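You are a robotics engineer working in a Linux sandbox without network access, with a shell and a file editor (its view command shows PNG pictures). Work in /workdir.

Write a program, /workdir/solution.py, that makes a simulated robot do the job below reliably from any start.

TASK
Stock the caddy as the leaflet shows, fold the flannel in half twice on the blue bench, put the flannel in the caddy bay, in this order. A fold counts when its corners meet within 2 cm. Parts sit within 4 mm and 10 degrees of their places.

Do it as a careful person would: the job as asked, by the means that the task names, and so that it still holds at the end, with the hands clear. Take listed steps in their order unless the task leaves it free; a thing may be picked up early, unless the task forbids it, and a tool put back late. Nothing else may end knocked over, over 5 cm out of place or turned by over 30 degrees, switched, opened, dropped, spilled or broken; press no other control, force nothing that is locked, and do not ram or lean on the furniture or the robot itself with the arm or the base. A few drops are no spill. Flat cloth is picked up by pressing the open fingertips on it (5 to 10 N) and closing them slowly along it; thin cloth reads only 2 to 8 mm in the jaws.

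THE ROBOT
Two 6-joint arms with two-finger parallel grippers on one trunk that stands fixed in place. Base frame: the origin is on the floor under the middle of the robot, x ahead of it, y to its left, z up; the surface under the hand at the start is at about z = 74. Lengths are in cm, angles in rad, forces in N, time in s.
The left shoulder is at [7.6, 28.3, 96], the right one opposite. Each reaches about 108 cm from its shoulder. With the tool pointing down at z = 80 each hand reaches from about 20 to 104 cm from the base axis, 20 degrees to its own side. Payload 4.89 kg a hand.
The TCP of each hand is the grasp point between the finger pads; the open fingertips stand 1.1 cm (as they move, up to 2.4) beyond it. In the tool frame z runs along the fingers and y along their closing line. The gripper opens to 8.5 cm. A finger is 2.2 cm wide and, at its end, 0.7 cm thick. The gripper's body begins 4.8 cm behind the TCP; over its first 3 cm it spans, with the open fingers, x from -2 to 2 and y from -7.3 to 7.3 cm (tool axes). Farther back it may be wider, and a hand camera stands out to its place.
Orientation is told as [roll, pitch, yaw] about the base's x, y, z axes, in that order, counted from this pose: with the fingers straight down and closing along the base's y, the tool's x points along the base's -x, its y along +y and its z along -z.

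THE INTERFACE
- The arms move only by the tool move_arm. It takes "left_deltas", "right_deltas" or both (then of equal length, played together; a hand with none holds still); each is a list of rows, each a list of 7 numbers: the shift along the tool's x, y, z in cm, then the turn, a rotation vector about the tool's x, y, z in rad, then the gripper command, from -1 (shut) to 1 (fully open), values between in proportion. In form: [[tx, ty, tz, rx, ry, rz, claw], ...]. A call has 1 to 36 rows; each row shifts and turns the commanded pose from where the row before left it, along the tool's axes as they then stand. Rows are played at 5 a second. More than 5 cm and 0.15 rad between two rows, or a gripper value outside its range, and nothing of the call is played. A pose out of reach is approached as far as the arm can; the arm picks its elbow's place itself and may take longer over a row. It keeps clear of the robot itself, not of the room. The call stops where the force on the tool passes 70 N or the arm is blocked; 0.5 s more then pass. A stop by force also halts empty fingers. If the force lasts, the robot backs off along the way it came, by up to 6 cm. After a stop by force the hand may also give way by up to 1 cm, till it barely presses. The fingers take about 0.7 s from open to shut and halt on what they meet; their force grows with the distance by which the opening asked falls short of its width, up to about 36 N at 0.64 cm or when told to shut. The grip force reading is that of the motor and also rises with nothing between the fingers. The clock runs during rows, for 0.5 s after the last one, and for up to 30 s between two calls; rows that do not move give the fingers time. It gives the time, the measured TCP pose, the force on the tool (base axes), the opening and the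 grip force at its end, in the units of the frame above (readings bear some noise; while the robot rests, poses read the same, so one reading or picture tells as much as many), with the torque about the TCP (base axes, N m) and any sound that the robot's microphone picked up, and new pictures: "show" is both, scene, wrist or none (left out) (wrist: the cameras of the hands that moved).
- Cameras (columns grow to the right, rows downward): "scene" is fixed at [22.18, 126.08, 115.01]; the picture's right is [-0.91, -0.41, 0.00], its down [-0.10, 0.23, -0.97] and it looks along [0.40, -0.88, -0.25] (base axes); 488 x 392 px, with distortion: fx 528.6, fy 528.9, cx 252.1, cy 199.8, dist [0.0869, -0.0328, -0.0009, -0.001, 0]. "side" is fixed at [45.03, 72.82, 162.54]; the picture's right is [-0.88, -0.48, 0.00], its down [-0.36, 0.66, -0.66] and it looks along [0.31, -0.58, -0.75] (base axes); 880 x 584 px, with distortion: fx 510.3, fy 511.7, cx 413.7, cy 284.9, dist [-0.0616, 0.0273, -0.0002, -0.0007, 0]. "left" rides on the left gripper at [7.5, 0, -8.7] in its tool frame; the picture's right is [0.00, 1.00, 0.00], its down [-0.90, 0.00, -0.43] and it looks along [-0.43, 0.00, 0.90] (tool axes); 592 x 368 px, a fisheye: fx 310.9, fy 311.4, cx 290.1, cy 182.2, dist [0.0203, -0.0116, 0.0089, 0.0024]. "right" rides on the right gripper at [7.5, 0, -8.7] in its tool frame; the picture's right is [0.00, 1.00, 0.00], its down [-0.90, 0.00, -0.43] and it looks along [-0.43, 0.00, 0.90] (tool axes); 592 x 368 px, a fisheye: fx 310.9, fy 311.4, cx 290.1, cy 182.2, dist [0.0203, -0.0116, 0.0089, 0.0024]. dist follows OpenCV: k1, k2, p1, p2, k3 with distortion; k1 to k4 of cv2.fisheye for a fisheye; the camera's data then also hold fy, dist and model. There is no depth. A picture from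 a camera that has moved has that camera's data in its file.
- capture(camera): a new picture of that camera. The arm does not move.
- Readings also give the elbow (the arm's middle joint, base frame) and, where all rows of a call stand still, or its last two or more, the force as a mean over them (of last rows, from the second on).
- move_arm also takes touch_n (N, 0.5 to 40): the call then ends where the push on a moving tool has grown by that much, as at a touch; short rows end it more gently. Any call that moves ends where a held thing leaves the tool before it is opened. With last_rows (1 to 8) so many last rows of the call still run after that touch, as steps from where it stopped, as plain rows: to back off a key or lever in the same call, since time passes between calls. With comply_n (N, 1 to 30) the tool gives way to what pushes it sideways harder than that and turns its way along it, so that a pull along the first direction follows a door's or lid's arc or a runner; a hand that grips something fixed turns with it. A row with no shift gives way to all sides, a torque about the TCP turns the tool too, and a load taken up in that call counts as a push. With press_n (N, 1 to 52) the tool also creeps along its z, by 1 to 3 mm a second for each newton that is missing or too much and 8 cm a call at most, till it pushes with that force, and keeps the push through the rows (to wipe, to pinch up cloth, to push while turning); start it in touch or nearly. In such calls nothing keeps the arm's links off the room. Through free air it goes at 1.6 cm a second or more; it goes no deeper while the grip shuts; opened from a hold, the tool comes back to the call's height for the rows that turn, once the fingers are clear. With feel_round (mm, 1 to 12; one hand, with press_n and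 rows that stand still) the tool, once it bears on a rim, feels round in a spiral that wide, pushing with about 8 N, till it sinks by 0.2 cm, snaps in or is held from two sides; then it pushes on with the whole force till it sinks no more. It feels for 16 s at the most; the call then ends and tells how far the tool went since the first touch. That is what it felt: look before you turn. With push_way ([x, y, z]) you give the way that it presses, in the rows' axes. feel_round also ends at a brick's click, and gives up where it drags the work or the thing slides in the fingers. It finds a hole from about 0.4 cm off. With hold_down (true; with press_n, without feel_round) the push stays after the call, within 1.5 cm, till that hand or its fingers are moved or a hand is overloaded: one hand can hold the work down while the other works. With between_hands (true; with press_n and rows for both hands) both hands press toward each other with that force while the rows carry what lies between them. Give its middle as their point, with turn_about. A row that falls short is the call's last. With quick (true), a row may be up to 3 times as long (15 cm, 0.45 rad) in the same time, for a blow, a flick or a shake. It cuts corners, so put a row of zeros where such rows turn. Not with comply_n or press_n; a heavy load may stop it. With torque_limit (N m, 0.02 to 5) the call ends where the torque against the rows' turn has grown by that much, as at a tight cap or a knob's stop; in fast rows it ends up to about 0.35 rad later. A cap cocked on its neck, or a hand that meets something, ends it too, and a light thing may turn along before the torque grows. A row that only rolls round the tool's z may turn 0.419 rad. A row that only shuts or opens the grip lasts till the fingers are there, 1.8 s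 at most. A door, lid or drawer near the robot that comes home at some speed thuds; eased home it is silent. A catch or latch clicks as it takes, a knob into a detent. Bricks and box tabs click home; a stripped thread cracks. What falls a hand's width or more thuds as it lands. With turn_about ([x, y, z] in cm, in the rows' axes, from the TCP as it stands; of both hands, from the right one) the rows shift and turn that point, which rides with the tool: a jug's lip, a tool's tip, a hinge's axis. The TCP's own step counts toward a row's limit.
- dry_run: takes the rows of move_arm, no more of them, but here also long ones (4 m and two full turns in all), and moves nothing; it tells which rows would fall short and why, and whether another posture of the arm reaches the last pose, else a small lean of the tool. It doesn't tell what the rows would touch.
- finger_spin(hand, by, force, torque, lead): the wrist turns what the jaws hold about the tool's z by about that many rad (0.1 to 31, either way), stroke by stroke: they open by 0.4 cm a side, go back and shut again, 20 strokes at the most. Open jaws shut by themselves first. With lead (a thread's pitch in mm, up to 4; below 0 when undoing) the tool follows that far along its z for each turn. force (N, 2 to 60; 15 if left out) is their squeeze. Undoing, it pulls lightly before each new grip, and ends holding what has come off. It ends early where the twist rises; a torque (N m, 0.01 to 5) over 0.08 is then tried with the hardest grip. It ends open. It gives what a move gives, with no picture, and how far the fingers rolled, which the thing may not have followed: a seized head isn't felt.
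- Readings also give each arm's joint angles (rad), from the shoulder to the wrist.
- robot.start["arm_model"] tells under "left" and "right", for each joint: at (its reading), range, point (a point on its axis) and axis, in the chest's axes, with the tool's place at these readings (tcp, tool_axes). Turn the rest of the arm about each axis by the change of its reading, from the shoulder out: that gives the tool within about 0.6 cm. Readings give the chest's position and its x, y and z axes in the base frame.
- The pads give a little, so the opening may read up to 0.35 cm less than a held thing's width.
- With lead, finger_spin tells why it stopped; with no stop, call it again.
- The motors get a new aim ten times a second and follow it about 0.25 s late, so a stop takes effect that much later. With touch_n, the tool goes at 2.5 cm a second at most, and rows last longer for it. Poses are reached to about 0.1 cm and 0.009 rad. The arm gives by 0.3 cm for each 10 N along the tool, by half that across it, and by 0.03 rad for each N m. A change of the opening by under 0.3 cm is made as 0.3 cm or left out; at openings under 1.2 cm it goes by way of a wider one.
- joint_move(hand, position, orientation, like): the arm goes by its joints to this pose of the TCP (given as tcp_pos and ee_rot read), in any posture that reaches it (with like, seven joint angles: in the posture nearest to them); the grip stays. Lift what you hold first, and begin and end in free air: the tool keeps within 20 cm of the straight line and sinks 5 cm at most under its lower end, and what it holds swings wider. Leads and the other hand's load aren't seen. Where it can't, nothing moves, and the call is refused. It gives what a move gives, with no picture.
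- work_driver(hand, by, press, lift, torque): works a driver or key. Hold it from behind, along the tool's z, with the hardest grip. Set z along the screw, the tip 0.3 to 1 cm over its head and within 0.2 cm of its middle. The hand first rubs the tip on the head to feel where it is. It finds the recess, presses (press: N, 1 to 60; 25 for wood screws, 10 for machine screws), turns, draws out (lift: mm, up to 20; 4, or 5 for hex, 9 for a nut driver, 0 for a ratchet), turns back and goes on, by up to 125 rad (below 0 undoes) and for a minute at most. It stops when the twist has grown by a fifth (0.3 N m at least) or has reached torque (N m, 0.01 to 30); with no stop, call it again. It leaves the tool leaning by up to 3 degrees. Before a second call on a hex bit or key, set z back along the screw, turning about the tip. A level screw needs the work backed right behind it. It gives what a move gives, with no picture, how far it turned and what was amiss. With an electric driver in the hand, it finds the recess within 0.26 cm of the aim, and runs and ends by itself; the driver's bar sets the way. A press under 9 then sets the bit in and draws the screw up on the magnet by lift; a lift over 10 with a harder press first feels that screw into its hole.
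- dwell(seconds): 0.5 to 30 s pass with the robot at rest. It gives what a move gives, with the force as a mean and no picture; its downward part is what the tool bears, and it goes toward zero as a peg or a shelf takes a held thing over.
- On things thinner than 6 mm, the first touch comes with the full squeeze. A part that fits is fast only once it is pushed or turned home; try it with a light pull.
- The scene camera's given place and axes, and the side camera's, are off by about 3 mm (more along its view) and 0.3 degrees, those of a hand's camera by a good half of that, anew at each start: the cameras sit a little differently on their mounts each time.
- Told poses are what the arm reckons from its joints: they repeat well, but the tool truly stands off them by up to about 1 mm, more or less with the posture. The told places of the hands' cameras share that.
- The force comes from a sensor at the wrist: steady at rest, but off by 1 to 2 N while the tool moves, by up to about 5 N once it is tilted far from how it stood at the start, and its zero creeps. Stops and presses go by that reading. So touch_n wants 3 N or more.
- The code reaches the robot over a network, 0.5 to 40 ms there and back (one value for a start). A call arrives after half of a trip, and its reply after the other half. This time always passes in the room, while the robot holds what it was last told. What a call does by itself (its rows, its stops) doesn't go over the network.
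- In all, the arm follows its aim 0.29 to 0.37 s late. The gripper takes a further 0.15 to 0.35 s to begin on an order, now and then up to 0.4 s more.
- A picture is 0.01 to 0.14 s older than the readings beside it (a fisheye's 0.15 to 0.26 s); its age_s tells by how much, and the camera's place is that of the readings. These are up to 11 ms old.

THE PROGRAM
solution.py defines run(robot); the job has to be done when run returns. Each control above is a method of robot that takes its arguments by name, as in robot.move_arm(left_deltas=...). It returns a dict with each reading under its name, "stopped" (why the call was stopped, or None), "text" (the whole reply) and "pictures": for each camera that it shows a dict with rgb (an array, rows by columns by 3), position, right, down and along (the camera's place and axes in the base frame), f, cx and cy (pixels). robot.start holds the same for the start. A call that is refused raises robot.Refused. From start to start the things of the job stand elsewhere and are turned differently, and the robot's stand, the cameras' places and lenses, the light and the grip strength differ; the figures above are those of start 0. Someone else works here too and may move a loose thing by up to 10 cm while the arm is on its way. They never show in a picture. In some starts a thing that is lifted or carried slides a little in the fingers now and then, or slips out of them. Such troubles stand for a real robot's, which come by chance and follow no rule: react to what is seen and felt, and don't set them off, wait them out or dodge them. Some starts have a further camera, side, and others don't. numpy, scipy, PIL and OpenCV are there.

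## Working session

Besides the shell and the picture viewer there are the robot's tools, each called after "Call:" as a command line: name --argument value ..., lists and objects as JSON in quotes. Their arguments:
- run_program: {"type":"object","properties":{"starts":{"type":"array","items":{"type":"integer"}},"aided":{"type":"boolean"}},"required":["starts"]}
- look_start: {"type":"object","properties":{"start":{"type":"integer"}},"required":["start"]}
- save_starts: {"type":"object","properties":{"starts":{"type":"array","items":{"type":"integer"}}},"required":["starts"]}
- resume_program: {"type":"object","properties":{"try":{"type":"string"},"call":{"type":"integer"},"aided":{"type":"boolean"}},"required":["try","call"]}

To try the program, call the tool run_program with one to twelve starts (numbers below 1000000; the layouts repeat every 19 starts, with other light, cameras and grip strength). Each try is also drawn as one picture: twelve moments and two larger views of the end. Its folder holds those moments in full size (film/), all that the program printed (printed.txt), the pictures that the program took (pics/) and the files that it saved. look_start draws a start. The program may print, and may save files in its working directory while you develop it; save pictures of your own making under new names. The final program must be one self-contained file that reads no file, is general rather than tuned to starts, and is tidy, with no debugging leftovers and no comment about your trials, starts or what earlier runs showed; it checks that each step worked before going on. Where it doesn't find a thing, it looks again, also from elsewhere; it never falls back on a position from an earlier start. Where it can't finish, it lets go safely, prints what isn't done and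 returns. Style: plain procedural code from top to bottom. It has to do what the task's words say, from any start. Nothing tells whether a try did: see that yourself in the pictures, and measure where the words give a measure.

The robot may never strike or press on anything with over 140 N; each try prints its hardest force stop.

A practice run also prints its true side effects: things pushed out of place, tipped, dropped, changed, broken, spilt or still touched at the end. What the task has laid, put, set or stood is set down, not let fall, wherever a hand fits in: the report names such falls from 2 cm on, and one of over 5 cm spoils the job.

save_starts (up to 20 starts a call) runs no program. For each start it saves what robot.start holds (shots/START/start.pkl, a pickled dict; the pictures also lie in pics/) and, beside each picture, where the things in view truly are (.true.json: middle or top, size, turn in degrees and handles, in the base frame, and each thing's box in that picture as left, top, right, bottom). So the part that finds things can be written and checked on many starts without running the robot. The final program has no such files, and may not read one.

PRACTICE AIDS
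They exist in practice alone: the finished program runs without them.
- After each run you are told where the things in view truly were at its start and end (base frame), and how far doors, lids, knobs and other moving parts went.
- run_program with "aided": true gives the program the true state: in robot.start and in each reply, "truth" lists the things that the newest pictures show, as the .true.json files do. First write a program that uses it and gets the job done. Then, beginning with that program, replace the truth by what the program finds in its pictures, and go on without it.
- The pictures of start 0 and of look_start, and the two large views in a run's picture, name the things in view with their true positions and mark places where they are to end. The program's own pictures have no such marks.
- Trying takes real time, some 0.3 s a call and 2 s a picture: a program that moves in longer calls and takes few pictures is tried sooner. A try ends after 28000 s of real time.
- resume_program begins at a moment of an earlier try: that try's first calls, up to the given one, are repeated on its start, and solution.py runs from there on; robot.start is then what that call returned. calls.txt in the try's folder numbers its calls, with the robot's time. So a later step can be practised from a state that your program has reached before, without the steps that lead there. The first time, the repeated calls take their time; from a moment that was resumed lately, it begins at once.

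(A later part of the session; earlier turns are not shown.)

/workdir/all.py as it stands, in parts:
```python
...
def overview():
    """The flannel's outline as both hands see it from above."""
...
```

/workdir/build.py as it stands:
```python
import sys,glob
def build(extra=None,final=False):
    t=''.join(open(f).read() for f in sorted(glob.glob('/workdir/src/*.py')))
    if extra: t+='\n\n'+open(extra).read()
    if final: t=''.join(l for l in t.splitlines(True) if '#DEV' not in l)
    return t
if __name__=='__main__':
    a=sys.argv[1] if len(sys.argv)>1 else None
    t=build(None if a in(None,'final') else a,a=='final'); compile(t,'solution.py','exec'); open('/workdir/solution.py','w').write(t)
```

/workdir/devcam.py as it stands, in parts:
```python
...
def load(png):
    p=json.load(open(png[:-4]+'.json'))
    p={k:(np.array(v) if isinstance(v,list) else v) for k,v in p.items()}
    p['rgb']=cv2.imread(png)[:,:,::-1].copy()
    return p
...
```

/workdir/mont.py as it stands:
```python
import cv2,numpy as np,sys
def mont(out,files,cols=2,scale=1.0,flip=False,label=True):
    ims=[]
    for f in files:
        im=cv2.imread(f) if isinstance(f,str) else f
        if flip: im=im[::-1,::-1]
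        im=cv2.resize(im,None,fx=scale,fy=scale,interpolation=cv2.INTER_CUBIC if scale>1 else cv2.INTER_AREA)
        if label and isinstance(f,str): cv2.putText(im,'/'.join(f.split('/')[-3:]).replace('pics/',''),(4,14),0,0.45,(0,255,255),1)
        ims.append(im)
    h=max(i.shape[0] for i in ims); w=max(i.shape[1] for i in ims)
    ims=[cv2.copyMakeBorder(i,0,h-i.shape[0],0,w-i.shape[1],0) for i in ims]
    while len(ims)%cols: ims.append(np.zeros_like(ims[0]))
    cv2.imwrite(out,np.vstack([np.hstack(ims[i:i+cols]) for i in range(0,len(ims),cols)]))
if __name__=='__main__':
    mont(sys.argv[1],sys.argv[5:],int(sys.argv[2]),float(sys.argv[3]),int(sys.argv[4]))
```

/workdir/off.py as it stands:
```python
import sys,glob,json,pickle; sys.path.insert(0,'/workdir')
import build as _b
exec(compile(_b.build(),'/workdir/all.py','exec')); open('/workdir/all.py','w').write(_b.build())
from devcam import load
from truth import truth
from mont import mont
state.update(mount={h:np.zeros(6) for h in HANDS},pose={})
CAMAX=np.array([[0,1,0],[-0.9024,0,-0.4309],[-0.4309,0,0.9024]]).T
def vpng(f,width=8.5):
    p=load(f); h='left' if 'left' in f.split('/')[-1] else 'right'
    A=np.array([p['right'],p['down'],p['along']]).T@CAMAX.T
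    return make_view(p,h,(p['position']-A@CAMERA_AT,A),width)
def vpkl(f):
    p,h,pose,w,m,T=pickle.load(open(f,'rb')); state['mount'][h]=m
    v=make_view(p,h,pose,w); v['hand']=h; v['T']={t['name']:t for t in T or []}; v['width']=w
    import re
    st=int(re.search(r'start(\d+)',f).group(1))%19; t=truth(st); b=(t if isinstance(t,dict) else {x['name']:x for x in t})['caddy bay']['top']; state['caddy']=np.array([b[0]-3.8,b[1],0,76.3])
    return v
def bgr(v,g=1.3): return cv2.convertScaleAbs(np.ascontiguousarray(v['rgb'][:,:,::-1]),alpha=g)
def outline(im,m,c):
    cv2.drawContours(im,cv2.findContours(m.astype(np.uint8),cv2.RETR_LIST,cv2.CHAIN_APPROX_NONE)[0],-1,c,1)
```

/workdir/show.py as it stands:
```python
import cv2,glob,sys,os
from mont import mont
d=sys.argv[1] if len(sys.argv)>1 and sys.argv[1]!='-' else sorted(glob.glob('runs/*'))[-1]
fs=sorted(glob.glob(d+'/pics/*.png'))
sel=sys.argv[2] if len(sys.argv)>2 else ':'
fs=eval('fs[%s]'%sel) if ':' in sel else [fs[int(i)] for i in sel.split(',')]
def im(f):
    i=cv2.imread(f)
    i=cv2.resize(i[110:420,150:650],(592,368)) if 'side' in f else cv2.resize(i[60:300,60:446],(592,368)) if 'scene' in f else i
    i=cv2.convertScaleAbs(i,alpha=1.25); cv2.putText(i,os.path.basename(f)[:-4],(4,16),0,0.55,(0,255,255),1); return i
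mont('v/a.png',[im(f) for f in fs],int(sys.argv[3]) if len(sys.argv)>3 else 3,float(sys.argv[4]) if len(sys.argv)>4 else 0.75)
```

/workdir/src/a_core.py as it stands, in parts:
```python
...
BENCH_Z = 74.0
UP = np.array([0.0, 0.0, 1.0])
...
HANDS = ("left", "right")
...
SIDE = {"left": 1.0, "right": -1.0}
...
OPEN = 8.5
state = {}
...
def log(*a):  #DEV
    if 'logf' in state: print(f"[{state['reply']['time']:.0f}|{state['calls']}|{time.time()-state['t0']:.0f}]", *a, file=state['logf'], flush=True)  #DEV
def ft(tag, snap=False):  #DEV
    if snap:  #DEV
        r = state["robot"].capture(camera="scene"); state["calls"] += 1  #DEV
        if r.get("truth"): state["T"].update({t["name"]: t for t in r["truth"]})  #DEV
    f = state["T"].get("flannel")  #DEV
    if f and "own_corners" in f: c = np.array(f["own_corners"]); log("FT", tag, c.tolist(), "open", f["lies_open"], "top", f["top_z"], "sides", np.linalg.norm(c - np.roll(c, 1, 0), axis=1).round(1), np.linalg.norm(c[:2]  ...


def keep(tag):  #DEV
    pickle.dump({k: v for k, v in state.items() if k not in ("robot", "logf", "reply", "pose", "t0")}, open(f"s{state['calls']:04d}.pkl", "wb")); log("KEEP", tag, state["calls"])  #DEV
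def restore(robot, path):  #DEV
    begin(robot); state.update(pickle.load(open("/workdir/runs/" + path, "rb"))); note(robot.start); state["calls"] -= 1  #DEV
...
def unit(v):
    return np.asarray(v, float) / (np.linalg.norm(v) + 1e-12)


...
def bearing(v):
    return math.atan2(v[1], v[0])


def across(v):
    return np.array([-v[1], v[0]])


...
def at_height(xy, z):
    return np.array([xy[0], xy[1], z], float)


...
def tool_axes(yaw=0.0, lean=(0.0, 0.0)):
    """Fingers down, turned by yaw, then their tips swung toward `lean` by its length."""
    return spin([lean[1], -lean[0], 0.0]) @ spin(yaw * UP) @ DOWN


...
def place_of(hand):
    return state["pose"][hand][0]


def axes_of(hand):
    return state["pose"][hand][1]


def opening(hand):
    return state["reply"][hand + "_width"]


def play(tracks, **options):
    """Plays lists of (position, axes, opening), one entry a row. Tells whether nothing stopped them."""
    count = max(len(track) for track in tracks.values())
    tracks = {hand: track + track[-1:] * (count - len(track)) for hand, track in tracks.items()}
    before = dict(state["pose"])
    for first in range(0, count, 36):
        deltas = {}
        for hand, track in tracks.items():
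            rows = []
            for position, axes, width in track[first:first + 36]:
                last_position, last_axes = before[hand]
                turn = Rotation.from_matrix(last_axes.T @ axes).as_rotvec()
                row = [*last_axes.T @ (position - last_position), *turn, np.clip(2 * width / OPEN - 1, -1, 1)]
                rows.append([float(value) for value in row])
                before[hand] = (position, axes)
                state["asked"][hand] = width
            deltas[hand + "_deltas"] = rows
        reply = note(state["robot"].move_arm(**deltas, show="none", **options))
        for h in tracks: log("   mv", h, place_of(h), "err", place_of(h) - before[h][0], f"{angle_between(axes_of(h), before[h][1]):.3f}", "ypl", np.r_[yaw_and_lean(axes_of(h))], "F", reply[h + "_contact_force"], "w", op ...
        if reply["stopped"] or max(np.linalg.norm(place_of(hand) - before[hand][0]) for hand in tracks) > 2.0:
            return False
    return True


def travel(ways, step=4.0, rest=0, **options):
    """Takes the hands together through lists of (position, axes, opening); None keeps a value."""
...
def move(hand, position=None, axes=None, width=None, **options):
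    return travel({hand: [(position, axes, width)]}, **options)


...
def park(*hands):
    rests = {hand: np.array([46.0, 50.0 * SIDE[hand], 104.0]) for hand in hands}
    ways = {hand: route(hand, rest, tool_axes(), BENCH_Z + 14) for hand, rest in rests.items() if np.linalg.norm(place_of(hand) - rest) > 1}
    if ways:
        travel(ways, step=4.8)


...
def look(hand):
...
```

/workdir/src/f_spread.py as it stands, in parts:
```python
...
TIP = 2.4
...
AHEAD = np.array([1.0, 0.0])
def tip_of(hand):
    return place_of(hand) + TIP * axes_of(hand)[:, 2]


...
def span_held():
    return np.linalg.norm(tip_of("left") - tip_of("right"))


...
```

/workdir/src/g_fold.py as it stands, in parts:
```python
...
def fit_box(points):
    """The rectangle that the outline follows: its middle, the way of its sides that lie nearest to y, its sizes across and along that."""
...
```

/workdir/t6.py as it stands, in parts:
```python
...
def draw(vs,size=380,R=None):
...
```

```bash
cd /workdir && python3 show.py runs/014_start0 4:30 5 0.6; sed -n '/309.*KEEP/,$p' runs/014*/log.txt | cut -c1-200 | sed 's/stopped in row \([0-9]*\).*/STOP\1/'
```

```text
[497|309|161] KEEP round 309
[499|310|163]    mv left [63.12 -0.89 87.36] err [ 0.01  0.1  -0.04] 0.005 ypl [ 0.83 -0.    0.  ] F [0.1, -0.7, -0.7] w 5.04 0.1   
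[499|310|163]    mv right [ 66.33 -32.09  87.4 ] err [0.   0.01 0.  ] 0.005 ypl [-0.65  0.    0.  ] F [0.4, 0.0, 0.3] w 5.01 0.0   
[499|311|164]    look left
[499|312|165]    look right
[501|313|166]    mv left [62.24 -3.7  80.41] err [0.04 0.05 0.01] 0.005 ypl [0.83 0.   0.  ] F [-0.2, -0.3, -0.5] w 2.44 0.0   
[504|314|169]    mv left [62.21 -3.8  76.59] err [ 0.01 -0.05  0.99] 0.005 ypl [0.83 0.   0.  ] F [-0.1, -0.2, 0.8] w 2.44 0.1 STOP12
[506|315|173]    mv left [63.07 -4.58 76.56] err [-0.03  0.03 -0.03] 0.005 ypl [ 0.84 -0.   -0.  ] F [-0.8, 0.6, 3.8] w 0.0 18.1  {'press_n': 6.0} 
[506|315|173] PINCH left [60.66 -2.32] 2.4 h 0.19 w 0.0 18.1 ypl [0.83 0.   0.  ]
[508|316|176]    mv left [63.04 -4.58 79.32] err [-0.03  0.   -0.24] 0.000 ypl [ 0.84 -0.   -0.  ] F [-0.1, -0.4, -0.9] w 3.39 0.1   
[510|317|177]    mv left [63.07 -1.18 87.42] err [-0.01 -0.03  0.02] 0.005 ypl [ 0.84 -0.   -0.  ] F [0.2, -0.6, -0.7] w 5.01 0.0   
[510|318|178]    look left
[511|319|179]    mv left [62.88 -4.58 80.34] err [ 0.01 -0.04 -0.06] 0.009 ypl [0.83 0.   0.01] F [0.2, -0.7, -0.2] w 3.39 0.1   
[514|320|181]    mv left [62.96 -4.51 76.49] err [0.09 0.03 0.89] 0.007 ypl [ 0.84 -0.   -0.01] F [-0.2, -0.7, 1.1] w 3.39 0.2 STOP12
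[517|321|186]    mv left [64.23 -5.77 76.57] err [ 0.01 -0.12  0.08] 0.005 ypl [ 0.83 -0.    0.  ] F [-1.6, 1.5, 5.9] w 0.17 35.7  {'press_n': 6.0} 
[517|321|186] PINCH left [60.65 -2.62] 3.4 h 0.09 w 0.17 35.7 ypl [0.83 0.   0.  ]
[518|322|189]    mv right [ 65.16 -29.86  80.38] err [ 0.    0.04 -0.02] 0.002 ypl [-0.66  0.    0.  ] F [0.1, 0.0, 0.2] w 2.41 0.0   
[521|323|195]    mv right [ 65.18 -29.91  76.56] err [ 0.02 -0.01  0.96] 0.006 ypl [-0.66  0.    0.  ] F [0.2, -0.4, 1.7] w 2.41 0.5 STOP12
[523|324|200]    mv right [ 65.96 -28.99  76.54] err [ 0.05 -0.03 -0.02] 0.005 ypl [-0.65  0.   -0.  ] F [-1.8, -1.8, 6.5] w 0.25 4.6  {'press_n': 6.0} 
[523|324|200] PINCH right [ 63.89 -31.57] 2.4 h 0.16 w 0.25 4.6 ypl [-0.66  0.    0.  ]
[527|325|213]    mv left [ 89.49  11.39 109.2 ] err [ 0.03  0.04 -0.13] 0.001 ypl [ 0.75  0.22 -0.08] F [-0.1, -0.6, -1.2] w 0.11 35.8   
[527|325|213]    mv right [ 89.55 -11.31 108.94] err [ 0.09  0.04 -0.39] 0.010 ypl [-0.73  0.22  0.08] F [0.2, -0.8, -0.8] w 0.25 4.5   
[530|326|222]    mv left [ 89.51  13.23 109.19] err [-0.13 -6.9  -0.15] 0.071 ypl [ 0.75  0.21 -0.08] F [-0.3, -1.7, -0.8] w 0.11 36.3 STOP10
[530|326|222]    mv right [ 89.61 -13.2  109.06] err [-0.04  6.92 -0.24] 0.069 ypl [-0.73  0.21  0.08] F [0.9, 0.7, -1.2] w 0.25 4.5 STOP10
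[530|326|222] SPAN 23.31466059016205 -> 26.057725601121145 w [0.11, 0.25] {'left': np.float64(0.7520569476681546), 'right': np.float64(-0.7299420523299289)}
[530|326|223] place [ 66. -15.] 2.0 4.25 96.81777751947916
[533|327|240]    mv left [ 98.58  -1.65 107.61] err [ 0.11  0.1  -0.1 ] 0.013 ypl [ 0.76  0.7  -0.32] F [0.4, -0.8, -1.6] w 0.08 35.9   
[533|327|240]    mv right [ 98.93 -27.71 108.21] err [-0.1  -0.03  0.02] 0.009 ypl [-0.74  0.41  0.06] F [0.0, -1.4, -1.3] w 0.25 4.2   
[533|328|241] FT hang [[100.6, -2.2, 103.7], [99.2, -27.1, 104.5], [102.2, -27.7, 77.5], [103.0, -1.7, 77.5]] open 0.12 top 106.8 sides [26.3 25.  27.2 26. ] [36.6 37.3]
[535|329|257]    mv left [86.39 -2.18 94.5 ] err [20.39  0.29 17.2 ] 0.164 ypl [ 0.75  0.15 -0.07] F [0.2, -0.3, -0.6] w 0.0 29.4 STOP10
[535|329|257]    mv right [ 86.5  -27.64  94.5 ] err [20.5  -0.11 17.2 ] 0.043 ypl [-0.73  0.04  0.  ] F [-0.1, -0.2, 0.3] w 0.25 4.7 STOP10
[535|329|257] TROUBLE the flannel slipped out of the fingers
[535|330|258] FT trouble [[81.8, -12.2, 74.1], [85.4, -27.2, 90.9], [102.0, -29.5, 75.7], [97.5, -3.5, 76.3]] open 0.44 top 92.7 sides [18.1 22.8 22.6 26.4] [26.6 30.4]
[535|331|259]    look left
[535|332|260]    look right
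[535|332|260] END the flannel slipped out of the fingers
```

View /workdir/v/a.png

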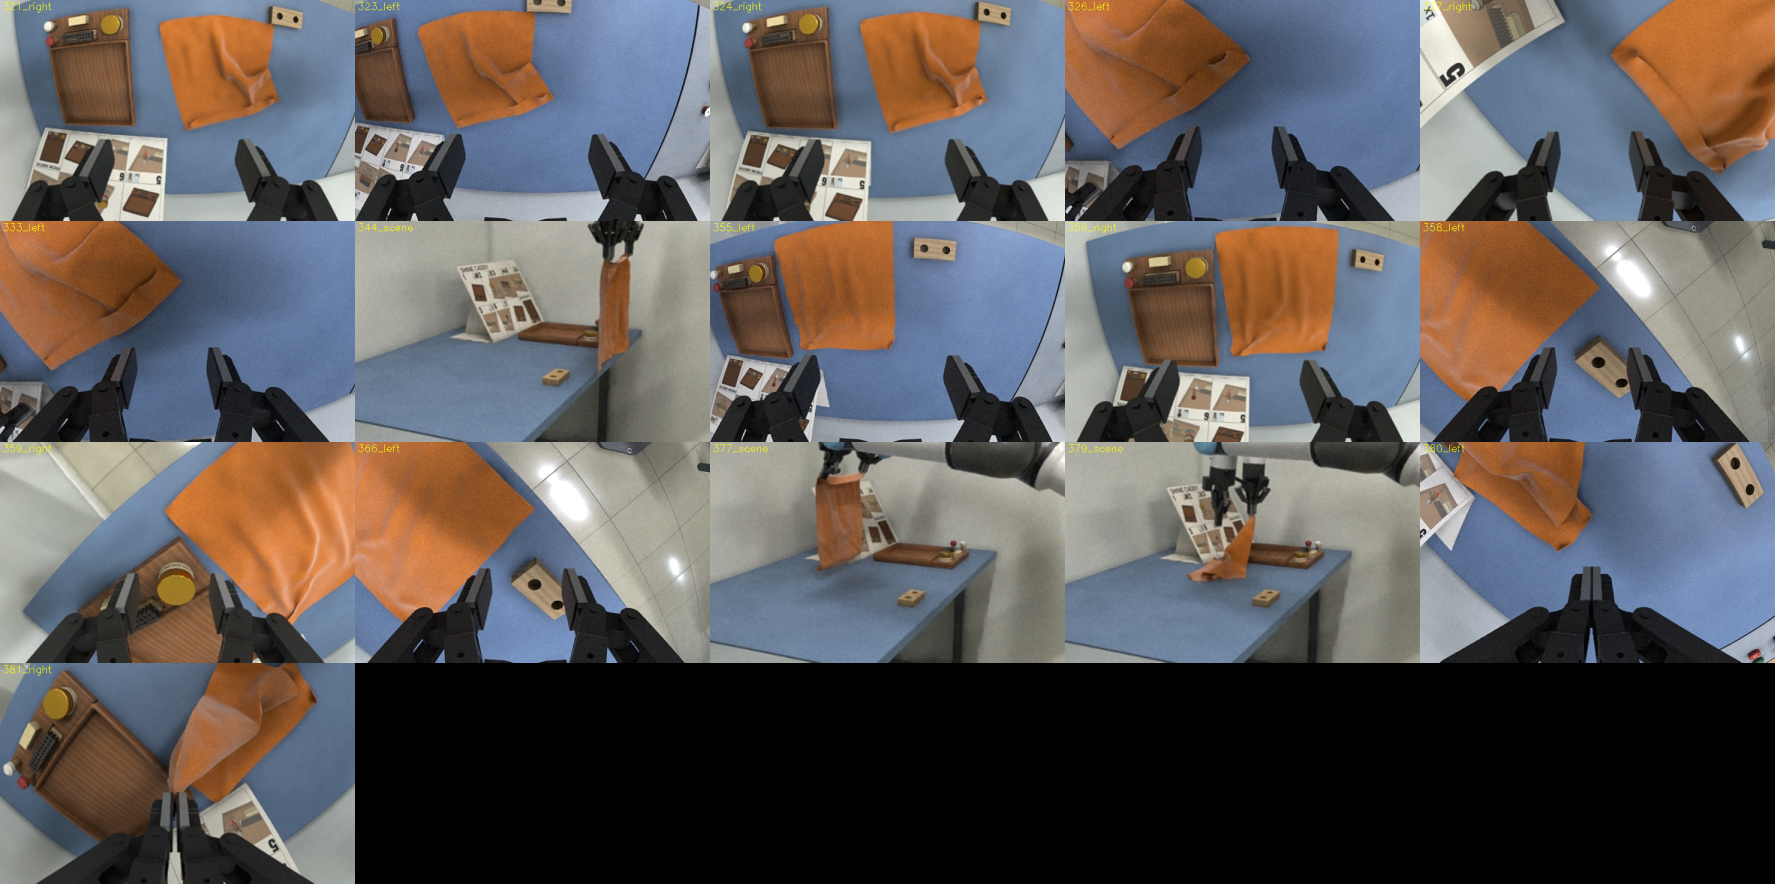

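```bash
cd /workdir && python3 - <<'E'
import glob,re,json,numpy as np
for f in sorted(glob.glob('runs/*/log.txt')):
    S=[]
    for l in open(f):
        m=re.search(r'(\[\[[-\d., \[\]]+\]\])',l)
        if m and ('FT' in l or 'corner' in l):
            try: c=np.array(json.loads(m.group(1)))
            except: continue
            if c.shape==(4,3): S.append(np.r_[np.linalg.norm(c-np.roll(c,1,0),axis=1),np.linalg.norm(c[:2]-c[2:],axis=1)])
    if S: print(f,len(S),np.max(S,0).round(1))
E
python3 - <<'E'
import json,glob
for s in (0,1,2,5):
    for f in glob.glob(f'/workdir/shots/{s}/pics/*scene*.true.json'):
        d=json.load(open(f)); d=d if isinstance(d,list) else d.get('things',d)
        print([t for t in d if t['name']=='flannel'])
E
grep -v " mv \| look " runs/015*/log.txt | cut -c1-220
```

```text
runs/004_start5/log.txt 5 [18.9 17.3 18.7 16.  19.5 25.1]
runs/006_start0/log.txt 7 [29.7 17.  16.  27.6 18.7 35.6]
runs/007_start0/log.txt 7 [29.8 19.2 26.3 27.7 18.4 40.9]
runs/008_start0/log.txt 4 [27.3 26.  29.6 27.9  9.1 38.2]
runs/009_start0/log.txt 7 [27.8 29.2 31.4 27.6 39.1 38.2]
runs/010_start0/log.txt 15 [20.1 29.  27.3 25.3 34.9 36.3]
runs/011_start0/log.txt 12 [32.4 28.5 31.9 28.1 44.8 35.7]
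runs/011_start10/log.txt 8 [15.8 10.4 10.6 18.8 18.  14.1]
runs/011_start3/log.txt 8 [16.  11.3 12.2 17.7 22.3 15.5]
runs/011_start5/log.txt 8 [22.3 14.2 16.4 20.8 23.1 22.8]
runs/012_start0/log.txt 18 [20.7 29.  27.3 24.9 35.6 36.3]
runs/013_start0/log.txt 8 [27.8 19.4 30.6 23.1 34.  32.2]
runs/014_start0/log.txt 5 [33.1 29.4 31.  26.4 42.1 41.5]
runs/015_start0/log.txt 4 [24.3  9.6 24.6 23.1 22.8 26.3]
[{'name': 'flannel', 'centre': [91.1, 15.1, 75.8], 'corners': [[95.9, 4.3, 76.1], [97.4, 22.6, 74.4], [80.1, 21.1, 74.1], [84.2, 7.2, 74.1]], 'top_z': 79.9, 'own_corners': [[97.4, 22.6, 74.4], [95.0, 13.3, 74.1], [95.9, 4.3, 76.1], [80.1, 21.1, 74.1]], 'lies_open': 0.28, 'box': [143, 209, 224, 243]}]
[{'name': 'flannel', 'centre': [87.3, 19.4, 76.3], 'corners': [[92.4, 9.9, 77.1], [94.9, 27.5, 76.5], [80.1, 23.9, 74.1], [79.4, 12.5, 74.1]], 'top_z': 80.6, 'own_corners': [[94.9, 27.5, 76.5], [90.5, 17.7, 74.1], [92.4, 9.9, 77.1], [80.1, 23.9, 74.1]], 'lies_open': 0.26, 'box': [116, 186, 230, 232]}]
[{'name': 'flannel', 'centre': [85.1, 15.5, 75.8], 'corners': [[93.5, 23.2, 75.6], [79.6, 24.5, 75.6], [79.6, 4.9, 74.6], [84.8, 4.0, 79.2]], 'top_z': 80.2, 'own_corners': [[93.5, 23.2, 75.6], [88.7, 13.6, 74.1], [84.8, 4.0, 79.2], [77.6, 22.0, 74.1]], 'lies_open': 0.28, 'box': [135, 171, 229, 228]}]
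[{'name': 'flannel', 'centre': [83.3, 26.8, 76.0], 'corners': [[90.0, 32.5, 78.1], [77.1, 33.1, 75.1], [73.8, 22.4, 74.1], [89.1, 18.3, 76.2]], 'top_z': 79.9, 'own_corners': [[90.0, 32.5, 78.1], [88.4, 26.2, 74.1], [89.1, 18.3, 76.2], [75.2, 30.9, 74.1]], 'lies_open': 0.26, 'box': [67, 178, 170, 225]}]
[291|206|9] place [78.  0.] 5.0 19.080421 96.46242791885346
[294|209|15] FT overview [[97.4, 22.6, 74.4], [95.0, 13.3, 74.1], [95.9, 4.3, 76.1], [80.1, 21.1, 74.1]] open 0.28 top 79.9 sides [17.4  9.6  9.3 23.1] [18.4 16.8]
[294|209|15] choices False 244 []
[294|209|15] KEEP round 209
[308|215|41] PINCH left [80.26 13.79] 3.0 h 0.12 w 0.2 33.2 ypl [-1.48  0.    0.  ]
[308|215|42] place [88. 29.] 5.0529556 15.302956 84.88796126761073
[314|217|63] FT hang [[78.0, -3.4, 85.0], [76.5, -10.5, 81.5], [82.7, -7.7, 99.1], [78.8, -11.9, 107.7]] open 0.15 top 116.9 sides [24.3  8.1 18.9 10.3] [15.5 26.3]
[323|220|98] KITE 29.16594395817006 [76.81  2.06] [(array([75.63,  2.13]), np.float64(0.2), (4.7, 10.200000000000001))] [75.63  9.39]
[323|220|98] FT kite [[75.7, 5.1, 74.1], [74.8, 3.4, 75.4], [93.5, 19.3, 74.1], [85.7, 22.4, 74.2]] open 0.43 top 78.7 sides [20.   2.3 24.6  8.4] [22.8 21.9]
[341|229|149] PINCH right [75.43  9.38] 3.0 h 0.28 w 0.0 9.2 ypl [1.55 0.   0.  ]
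[352|235|182] PINCH right [76.66  9.48] 4.0 h 0.22 w 0.0 3.2 ypl [1.55 0.   0.  ]
[363|241|207] PINCH right [77.57  9.78] 5.2 h 0.03 w 3.56 2.9 ypl [1.55 0.   0.  ]
[363|241|207] TROUBLE the fingers did not catch the flannel
[363|242|208] FT trouble [[78.1, 5.1, 74.1], [77.1, 3.9, 75.5], [93.9, 19.7, 74.1], [85.6, 22.4, 74.2]] open 0.41 top 78.4 sides [18.9  2.1 23.1  8.7] [21.5 20.4]
[363|244|211] END the fingers did not catch the flannel
```

```bash
cd /workdir && python3 show.py runs/015_start0 6:30 4 0.7; sed -n '/KITE/,$p' runs/015*/log.txt | cut -c1-200 | sed 's/stopped in row \([0-9]*\).*/STOP\1/'
```

```text
[323|220|98] KITE 29.16594395817006 [76.81  2.06] [(array([75.63,  2.13]), np.float64(0.2), (4.7, 10.200000000000001))] [75.63  9.39]
[323|220|98] FT kite [[75.7, 5.1, 74.1], [74.8, 3.4, 75.4], [93.5, 19.3, 74.1], [85.7, 22.4, 74.2]] open 0.43 top 78.7 sides [20.   2.3 24.6  8.4] [22.8 21.9]
[325|221|105]    mv left [88.34 28.82 77.41] err [-0.02 -0.02 -0.01] 0.002 ypl [-0.22  0.01  0.  ] F [0.0, -0.5, -0.7] w 2.97 0.0   
[327|222|108]    mv left [88.33 28.84 80.88] err [-0.01  0.02 -0.03] 0.002 ypl [-0.22  0.01  0.  ] F [-0.1, -0.2, -0.5] w 4.96 0.1   
[328|223|109]    mv left [88.36 28.83 88.45] err [ 0.01 -0.01  0.05] 0.003 ypl [-0.23 -0.   -0.  ] F [-0.1, -0.4, -0.6] w 8.51 0.0   
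[331|224|112]    mv left [ 45.95  49.96 103.96] err [-0.05 -0.04 -0.04] 0.003 ypl [-0.  0. -0.] F [-0.4, -0.4, -0.5] w 8.51 0.1   
[334|225|116]    mv right [76.66 11.9  87.52] err [-0.03  0.03  0.12] 0.005 ypl [1.55 0.   0.  ] F [0.4, 0.1, 0.7] w 5.01 0.1   
[334|226|118]    look right
[336|227|121]    mv right [78.38  9.26 80.42] err [-0.05 -0.06  0.02] 0.009 ypl [ 1.54 -0.01 -0.  ] F [-0.2, 0.1, 0.6] w 3.0 0.0   
[339|228|135]    mv right [78.45  9.28 76.68] err [ 0.02 -0.04  1.08] 0.004 ypl [ 1.55 -0.    0.  ] F [0.0, 0.5, 2.1] w 3.05 0.9 STOP12
[341|229|149]    mv right [79.93  9.37 76.7 ] err [-0.02  0.12  0.02] 0.003 ypl [1.55 0.   0.  ] F [-2.0, 1.2, 5.7] w 0.0 9.2  {'press_n': 6.0} 
[341|229|149] PINCH right [75.43  9.38] 3.0 h 0.28 w 0.0 9.2 ypl [1.55 0.   0.  ]
[343|230|155]    mv right [79.92  9.36 79.45] err [-0.01 -0.01 -0.25] 0.000 ypl [1.55 0.   0.  ] F [0.2, 0.3, 0.0] w 4.0 0.1   
[345|231|158]    mv right [76.49 11.82 87.35] err [ 0.01 -0.04 -0.05] 0.004 ypl [ 1.55  0.   -0.  ] F [0.4, 0.4, -0.2] w 5.01 0.0   
[345|232|159]    look right
[346|233|160]    mv right [80.52  9.41 80.41] err [0.03 0.01 0.01] 0.004 ypl [ 1.55  0.   -0.  ] F [-0.2, 0.5, -0.1] w 4.0 0.0   
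[350|234|169]    mv right [80.51  9.41 76.62] err [0.02 0.01 1.02] 0.005 ypl [ 1.55 -0.    0.  ] F [0.3, 0.5, 2.4] w 4.0 0.8 STOP13
[352|235|182]    mv right [82.39  9.39 76.62] err [-0.12  0.02  0.  ] 0.007 ypl [ 1.54 -0.    0.  ] F [-2.2, 0.7, 6.4] w 0.0 3.2  {'press_n': 6.0} 
[352|235|182] PINCH right [76.66  9.48] 4.0 h 0.22 w 0.0 3.2 ypl [1.55 0.   0.  ]
[354|236|189]    mv right [82.52  9.38 79.39] err [ 0.13 -0.01 -0.23] 0.009 ypl [ 1.55  0.   -0.  ] F [0.5, 0.5, 0.1] w 5.21 0.1   
[356|237|190]    mv right [77.61 11.88 87.35] err [-0.07 -0.05 -0.05] 0.004 ypl [1.55 0.02 0.01] F [0.5, -0.1, 0.4] w 5.21 0.1   
[356|238|192]    look right
[358|239|194]    mv right [82.36  9.73 80.44] err [-0.04  0.06  0.04] 0.007 ypl [ 1.55 -0.    0.01] F [0.6, 0.6, 0.6] w 5.21 0.1   
[362|240|201]    mv right [82.4   9.69 76.43] err [0.   0.02 0.83] 0.007 ypl [ 1.55 -0.   -0.  ] F [0.4, 0.7, 2.2] w 5.21 0.6 STOP13
[363|241|207]    mv right [82.89  9.68 76.55] err [-2.11  0.05  0.12] 0.006 ypl [1.55 0.   0.  ] F [-2.5, 2.2, 9.1] w 3.56 2.9  {'press_n': 6.0} 
[363|241|207] PINCH right [77.57  9.78] 5.2 h 0.03 w 3.56 2.9 ypl [1.55 0.   0.  ]
[363|241|207] TROUBLE the fingers did not catch the flannel
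[363|242|208] FT trouble [[78.1, 5.1, 74.1], [77.1, 3.9, 75.5], [93.9, 19.7, 74.1], [85.6, 22.4, 74.2]] open 0.41 top 78.4 sides [18.9  2.1 23.1  8.7] [21.5 20.4]
[363|243|209]    look left
[363|244|211]    look right
[363|244|211] END the fingers did not catch the flannel
```

View /workdir/v/a.png

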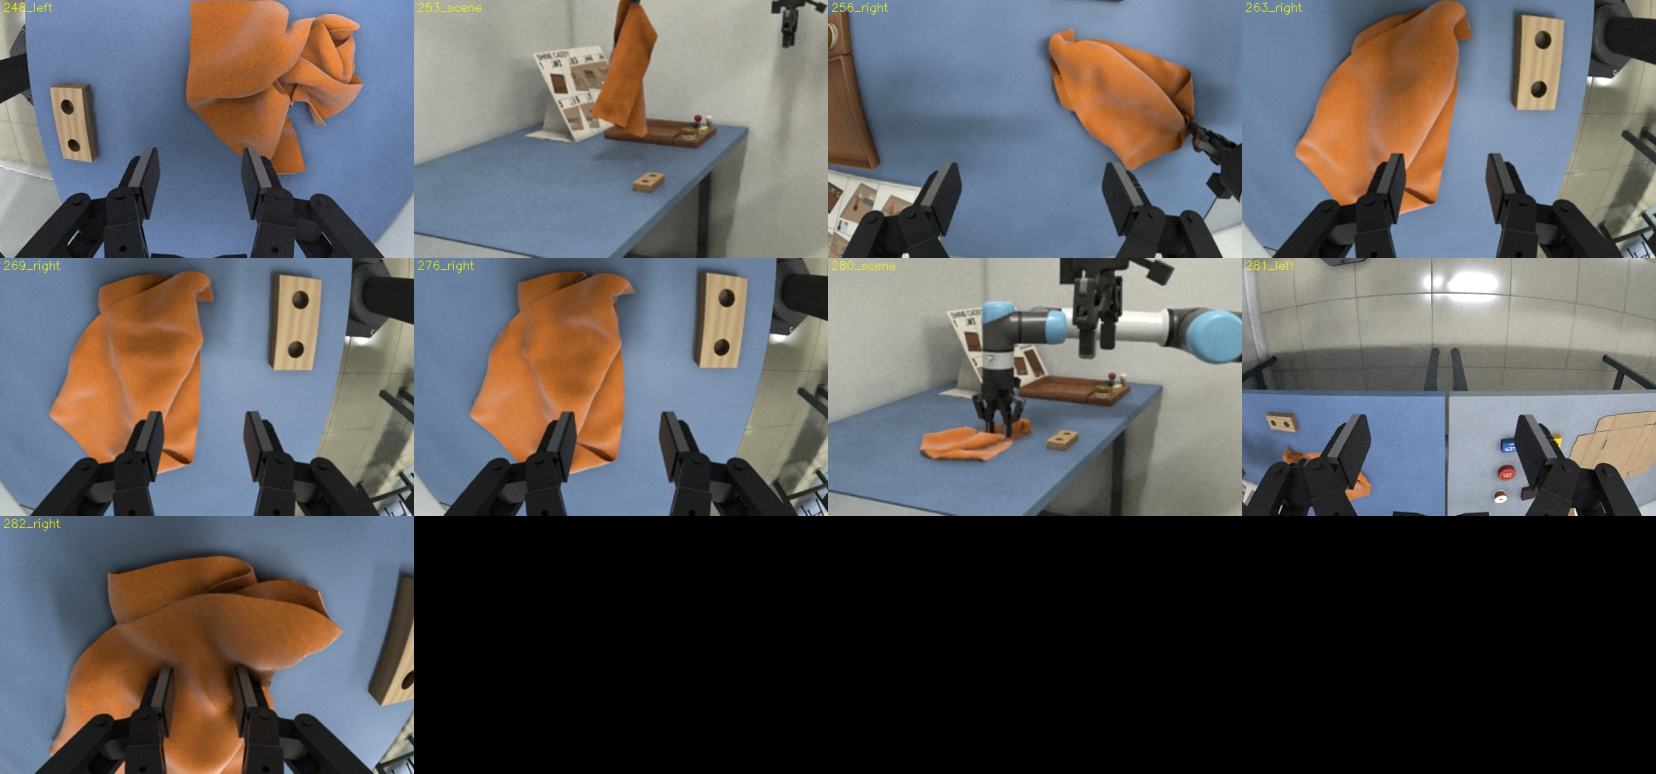

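```bash
cd /workdir && ls runs/014_start0/*.pkl | tr '\n' ' '; cat > t9.py <<'E'
from t6 import *
vs=[vpkl('runs/014_start0/v0308.pkl'),vpkl('runs/014_start0/v0309.pkl')]
im,P,pts,real=draw(vs,600)
print(fit_box(pts))
c0,c1=np.array([60.69,-2.17]),np.array([63.74,-31.37]); al=unit(c0-c1); w=-across(al)
for s in np.arange(1,29,2.):
    q=pts[np.abs((pts-c1)@al-s)<0.2]; d=(q-c1)@w; print(s,d.min().round(2),d.max().round(2),(d.max()-d.min()).round(2))
for s in np.arange(1,32,3.):
    q=pts[np.abs((pts-c1)@w-s)<0.2]; d=(q-c1)@al; print('w',s,(d.max()-d.min()).round(2))
cv2.imwrite('v/a.png',im)
E
python3 t9.py
```

```text
runs/014_start0/s0278.pkl runs/014_start0/s0309.pkl runs/014_start0/v0271.pkl runs/014_start0/v0272.pkl runs/014_start0/v0274.pkl runs/014_start0/v0275.pkl runs/014_start0/v0277.pkl runs/014_start0/v0278.pkl runs/014_start0/v0280.pkl runs/014_start0/v0281.pkl runs/014_start0/v0287.pkl runs/014_start0/v0308.pkl runs/014_start0/v0309.pkl runs/014_start0/v0311.pkl runs/014_start0/v0312.pkl runs/014_start0/v0318.pkl runs/014_start0/v0331.pkl runs/014_start0/v0332.pkl (array([ 78.06, -15.57]), array([-0.08,  1.  ]), array([32.51, 27.93]))
1.0 -0.17 32.43 32.6
3.0 -0.29 32.39 32.68
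5.0 -0.38 32.21 32.59
7.0 -0.33 31.31 31.64
9.0 -0.35 31.42 31.77
11.0 -0.43 31.71 32.15
13.0 -0.47 32.03 32.5
15.0 -0.4 32.2 32.6
17.0 -0.36 32.56 32.91
19.0 -0.33 32.66 32.99
21.0 -0.24 32.8 33.04
23.0 -0.23 32.66 32.89
25.0 -0.04 32.88 32.92
27.0 0.05 30.56 30.51
w 1.0 29.23
w 4.0 29.1
w 7.0 28.83
w 10.0 28.35
w 13.0 28.12
w 16.0 27.95
w 19.0 27.68
w 22.0 27.29
w 25.0 27.08
w 28.0 26.73
w 31.0 26.83
```

View /workdir/v/a.png

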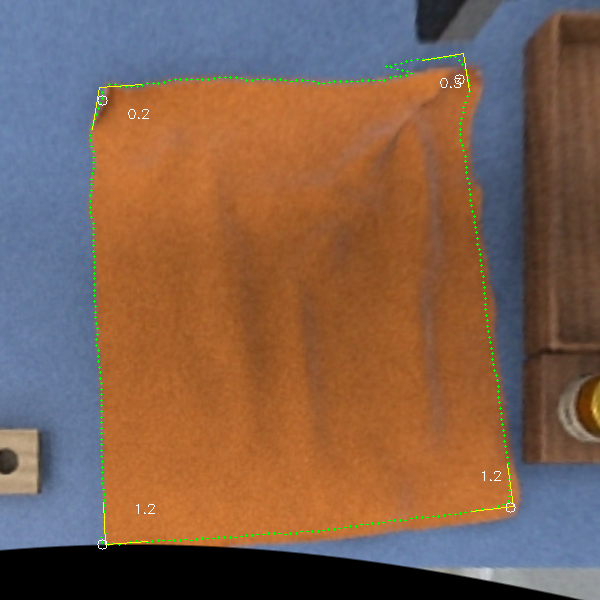

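```bash
cd /workdir
python3 - <<'E'
p='/workdir/src/a_core.py'; s=open(p).read()
s=s.replace('''"F", reply[h + "_contact_force"], "w"''','''"F", reply[h + "_contact_force"], "M", np.round(100 * axes_of(h).T @ reply[h + "_moment"], 1), "w"''')
s=s.replace('''        if reply["stopped"] or max(''','''        if not reply["stopped"] and max(np.linalg.norm(place_of(hand) - before[hand][0]) for hand in tracks) > 1.5: log("TEXT", reply["text"][:600].replace("\\n", " "))  #DEV
        if reply["stopped"] or max(''')
open(p,'w').write(s)
E
cat > dev/e14.py <<'E'
def tp(xy, h, yaw, lean=(0, 0)):
    axes = tool_axes(yaw, np.array(lean, float))
    return at_height(xy, BENCH_Z + h) - TIP * axes[:, 2], axes

def shot(tag, *hands):
    ft(tag, True)
    for h in hands: look(h)

def nip(spots, yaws, width, press):
    travel({h: [(*tp(spots[h], 8, yaws[h]), width), tp(spots[h], 2.2, yaws[h])] for h in spots}, rest=1)
    for h in spots: move(h, *tp(spots[h], -0.6, yaws[h]), step=0.3, touch_n=3.0)
    play({h: [(*state["pose"][h], width)] * 4 for h in spots}, press_n=press)
    play({h: [(*state["pose"][h], w) for w in [*np.arange(width, 0.8, -0.35), 0, 0, 0]] for h in spots}, press_n=press)
    log("PINCH", [opening(h) for h in spots], [tip_of(h) for h in spots])

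def lay(ends, yaws, way, L, tag):
    def w(*pts): return {h: [tp(ends[h] - run * way, ht, yaws[h], -way * tilt) for run, ht, tilt in pts] for h in ends}
    travel(w((L + 6, L + 2.5, 0)), step=2.5, rest=3)
    shot(tag + " hang")
    travel(w((0.55 * L + 3, 0.6 * L, 0.2), (3, 2.5, 0.6), (0, 1.3, 0.6)), step=1.5, rest=1)
    shot(tag + " laid")
    travel({h: [(None, None, 1.2), (place_of(h) + UP * 0.5, None, 2.6)] for h in ends}, rest=3)
    travel({h: [(place_of(h) - 3.5 * axes_of(h)[:, 2] + UP * 0.5,), (*tp(ends[h], 14, yaws[h]), OPEN)] for h in ends}, step=1.5)
    shot(tag + " released")

def run(robot):
    restore(robot, "014_start0/s0309.pkl")
    c0, c1 = np.array([60.69, -2.17]), np.array([63.74, -31.37]); al = unit(c0 - c1); w = -across(al)
    mid = (c0 + c1) / 2 + 16.3 * w
    spots = {h: mid + SIDE[h] * 10 * al for h in HANDS}
    yaws = {h: bearing(w) - SIDE[h] * math.pi / 2 for h in HANDS}
    nip(spots, yaws, 3.6, 8.0)
    travel({h: [tp(spots[h], 18.5, yaws[h])] for h in HANDS}, step=2.0, rest=2)
    shot("lifted")
    travel({h: [tp(spots[h] + 3 * SIDE[h] * al, 18.5, yaws[h])] for h in HANDS}, step=0.2, touch_n=3.0)
    span = span_held() - 0.8; log("SPAN", span)
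    yaws = {h: -SIDE[h] * math.pi / 2 for h in HANDS}
    lay({h: np.array([73.0, -11 + SIDE[h] * span / 2]) for h in HANDS}, yaws, -AHEAD, 15.0, "fold1")
    state["flannel"] = np.array([80.0, -11])
    points, _ = overview()
    middle, along, sizes = fit_box(points); log("BOX", middle, along, sizes); keep("fold1")
    park("left")
    yaw = bearing(along) - math.pi / 2
    nip({"right": middle}, {"right": yaw}, 4.0, 9.0)
    look("right")
    travel({"right": [tp(middle, 6, yaw)]}, step=2.0, rest=2)
    shot("lift 6", "right")
    travel({"right": [tp(middle, 17, yaw)]}, step=2.0, rest=2)
    shot("lifted")
    lay({"right": np.array([82.0, 4.0])}, {"right": 0.0}, across(AHEAD), 13.5, "fold2")
    state["flannel"] = np.array([82.0, -3])
    points, _ = overview()
    middle, along, sizes = fit_box(points); log("BOX", middle, along, sizes); keep("fold2")
E
python3 build.py dev/e14.py
```

```text
(no output)
```

Call:
resume_program --try "014_start0" --call 309 --aided true

```text
start 0: the program ran to its end; ended at 563 s after 39 calls; force stops 0; side effects: none; picture: runs/016_start0/film.png
truly, at the start (base frame, cm): cream jar middle [77.6, 42.9, 76.3], turned -107.0 degrees; welt brush middle [89.7, 31.7, 75.9], turned -58.0 degrees; suede eraser middle [73.2, 13.4, 75.7], turned 69.0 degrees; white dauber middle [62.6, 19.9, 76.9], turned -127.0 degrees; red dauber middle [77.7, 27.4, 76.9], turned 180.0 degrees; flannel middle [91.1, 15.1, 75.8], its own corners [[97.4, 22.6, 74.4], [95.0, 13.3, 74.1], [95.9, 4.3, 76.1], [80.1, 21.1, 74.1]], 28% lying open; blue bench top [94.7, -9.7, 74.0], turned -90.0 degrees; caddy bay top [86.2, -43.2, 74.5], turned -90.0 degrees; dauber block middle [67.2, 7.3, 75.0], turned -90.0 degrees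; shine caddy middle [82.4, -43.2, 75.5], turned -90.0 degrees
truly, at the end (base frame, cm): cream jar middle [70.9, -35.3, 76.8], turned -137.0 degrees; welt brush middle [72.9, -44.5, 76.4], turned -90.0 degrees; suede eraser middle [68.9, -44.3, 76.2], turned 90.0 degrees; white dauber middle [69.0, -51.7, 77.3], turned -142.0 degrees; red dauber middle [72.9, -51.7, 77.3], turned 156.0 degrees; flannel middle [82.1, -6.3, 75.7], its own corners [[84.9, -13.0, 74.1], [83.1, -12.2, 74.1], [88.9, -14.9, 75.5], [87.3, -7.3, 74.1]], 25% lying open; blue bench top [94.7, -9.7, 74.0], turned -90.0 degrees; caddy bay top [86.2, -43.2, 74.5], turned -90.0 degrees; dauber block middle [67.2, 7.3, 75.0], turned -90.0 degrees
```

```bash
cd /workdir; cat > lg.sh <<'E'
#!/bin/bash
# compact log: lg.sh rundir [regex]
sed 's/stopped in row \([0-9]*\).*/STOP\1/; s/err \[[^]]*\] [0-9.]* //; s/  */ /g; s/np.float64//g; s/array//g' $1/log.txt | grep -v " look " | grep -E "${2:-.}" | cut -c1-${3:-230}
E
chmod +x lg.sh; ./lg.sh runs/016_start0 "press_n|STOP|FT|PINCH|BOX|SPAN|TEXT|KEEP"; python3 show.py - : 5 0.6
```

```text
[503|311|8] mv left [77.44 -5.14 76.44] ypl [-1.47 -0. 0. ] F [0.1, -0.6, 0.4] M [ 0.2 8.1 -2. ] w 3.61 0.4 STOP10
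[505|312|14] mv right [ 79.46 -25.05 76.43] ypl [ 1.68 -0. -0. ] F [0.3, 0.0, 1.6] M [-6.4 3.3 -1. ] w 3.56 0.7 STOP10
[507|313|18] mv left [77.46 -5.14 76.41] ypl [-1.47 0. 0. ] F [-1.6, 0.6, 8.4] M [11.6 15.2 -1.9] w 3.64 1.1 {'press_n': 8.0} 
[507|313|18] mv right [ 79.47 -25.04 76.4 ] ypl [1.68 0. 0. ] F [-1.0, -0.3, 8.4] M [-11.6 4.8 1. ] w 3.61 0.7 {'press_n': 8.0} 
[515|314|50] mv left [77.49 -5.16 76.53] ypl [-1.47 0. -0. ] F [-1.4, 0.6, 8.4] M [ 2.2 8.3 -1. ] w 0.28 10.1 {'press_n': 8.0} 
[515|314|50] mv right [ 79.47 -25.01 76.5 ] ypl [1.68 0.01 0. ] F [-1.2, -0.3, 8.2] M [-5.3 2.5 -0. ] w 0.25 8.7 {'press_n': 8.0} 
[515|314|50] PINCH [0.28, 0.25] [([77.5 , -5.16, 74.13]), ([ 79.49, -25.01, 74.1 ])]
[518|316|63] FT lifted [[73.7, -0.5, 78.8], [80.1, -28.5, 77.3], [82.5, -28.9, 78.4], [82.0, -3.9, 77.4]] open 0.13 top 93.6 sides [ 9.1 28.8 2.7 25. ] [29.7 24.7]
[520|317|69] mv left [77.31 -4.37 94.67] ypl [-1.46 -0. -0. ] F [0.5, -2.4, -0.8] M [ 3.7 3.4 -1. ] w 0.25 8.5 STOP7
[520|317|69] mv right [ 79.64 -25.88 94.68] ypl [1.68 0. 0. ] F [-0.2, 2.2, 0.2] M [-1.5 4.9 1. ] w 0.25 7.8 STOP7
[520|317|69] SPAN 20.835866594436997
[521|318|74] TEXT time: 521.3 left_tcp_pos: [83.61, -2.78, 94.27] left_ee_rot: [0.003, 0.0, -1.508] left_contact_force: [0.2, -1.5, -0.5] left_moment: [0.14, 0.02, 0.02] left_width: 0.25 left_grip_force: 8.9 left_joint angles: [0.
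[521|319|75] FT fold1 hang [[82.5, 1.5, 78.2], [85.3, -26.9, 77.0], [86.9, -27.6, 77.5], [86.7, -1.7, 77.1]] open 0.1 top 93.4 sides [ 5.4 28.6 1.8 25.9] [29.4 25.2]
[526|321|96] FT fold1 laid [[82.1, 2.9, 74.1], [82.4, -24.7, 75.3], [85.7, -25.8, 75.5], [84.9, -0.5, 75.8]] open 0.4 top 77.4 sides [ 4.7 27.6 3.5 25.3] [29. 24.3]
[530|324|108] FT fold1 released [[82.1, 2.9, 74.1], [82.3, -24.6, 75.2], [85.7, -25.8, 75.5], [84.9, -0.5, 75.8]] open 0.41 top 77.4 sides [ 4.7 27.5 3.6 25.3] [29. 24.2]
[534|327|113] FT overview [[82.1, 2.9, 74.1], [82.3, -24.6, 75.2], [85.7, -25.8, 75.5], [84.9, -0.5, 75.8]] open 0.41 top 77.4 sides [ 4.7 27.5 3.6 25.3] [29. 24.2]
[534|327|113] BOX [ 78.45 -11.71] [0.01 1. ] [13.42 28.65]
[534|327|113] KEEP fold1 327
[542|330|128] mv right [ 78.44 -11.69 76.6 ] ypl [-0.02 -0. -0. ] F [-0.7, -0.5, 2.1] M [ 2. -2. 1.] w 4.0 0.5 STOP9
[544|331|132] mv right [ 78.45 -11.7 76.53] ypl [-0.02 -0. -0. ] F [-2.0, 0.0, 8.5] M [17. 0.7 2. ] w 4.0 0.9 {'press_n': 9.0} 
[548|332|146] mv right [ 78.45 -11.64 76.67] ypl [-0.02 0.01 -0. ] F [0.5, -0.1, 9.6] M [-5. 0.1 4. ] w 0.36 27.2 {'press_n': 9.0} 
[548|332|146] PINCH [0.36] [([ 78.47, -11.64, 74.27])]
[549|335|156] FT lift 6 [[82.1, 0.0, 74.1], [81.6, -23.2, 74.8], [85.6, -24.1, 75.5], [84.5, -2.0, 75.6]] open 0.35 top 81.3 sides [ 3.5 23.2 4.2 22.1] [24.4 21.4]
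[552|338|170] FT lifted [[82.1, -11.3, 77.2], [79.4, -12.2, 78.4], [84.5, -13.4, 77.1], [84.0, -7.4, 79.7]] open 0.12 top 92.3 sides [5. 3.1 5.4 6.6] [3.2 6.8]
[554|340|182] FT fold2 hang [[85.9, -15.3, 76.4], [83.1, -16.2, 77.4], [88.3, -17.5, 76.2], [87.4, -11.2, 78.7]] open 0.12 top 91.4 sides [4.9 3.1 5.5 6.8] [3.3 6.7]
[557|341|204] TEXT time: 557.0 left_tcp_pos: [46.05, 49.99, 103.96] left_ee_rot: [-0.002, 0.0, 0.0] left_contact_force: [-0.4, -0.4, -0.2] left_moment: [0.05, -0.04, 0.02] left_width: 8.51 left_grip_force: 0.1 left_joint angles: [
[557|342|205] FT fold2 laid [[84.9, -13.1, 74.1], [83.1, -12.3, 74.1], [88.9, -15.0, 75.4], [87.3, -7.3, 74.1]] open 0.23 top 79.9 sides [6.3 2. 6.5 8. ] [4.6 6.5]
[560|344|215] TEXT time: 559.8 left_tcp_pos: [46.06, 49.98, 103.96] left_ee_rot: [-0.002, 0.0, 0.0] left_contact_force: [-0.3, -0.6, -0.1] left_moment: [0.07, -0.04, 0.01] left_width: 8.51 left_grip_force: 0.1 left_joint angles: [
[560|345|215] FT fold2 released [[84.9, -13.0, 74.1], [83.1, -12.2, 74.1], [88.9, -14.9, 75.5], [87.3, -7.3, 74.1]] open 0.25 top 78.6 sides [6.2 2. 6.5 7.9] [4.6 6.5]
[563|348|222] FT overview [[84.9, -13.0, 74.1], [83.1, -12.2, 74.1], [88.9, -14.9, 75.5], [87.3, -7.3, 74.1]] open 0.25 top 78.6 sides [6.2 2. 6.5 7.9] [4.6 6.5]
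[563|348|222] BOX [82.47 -7.44] [0.01 1. ] [14.32 15.19]
[563|348|222] KEEP fold2 348
```

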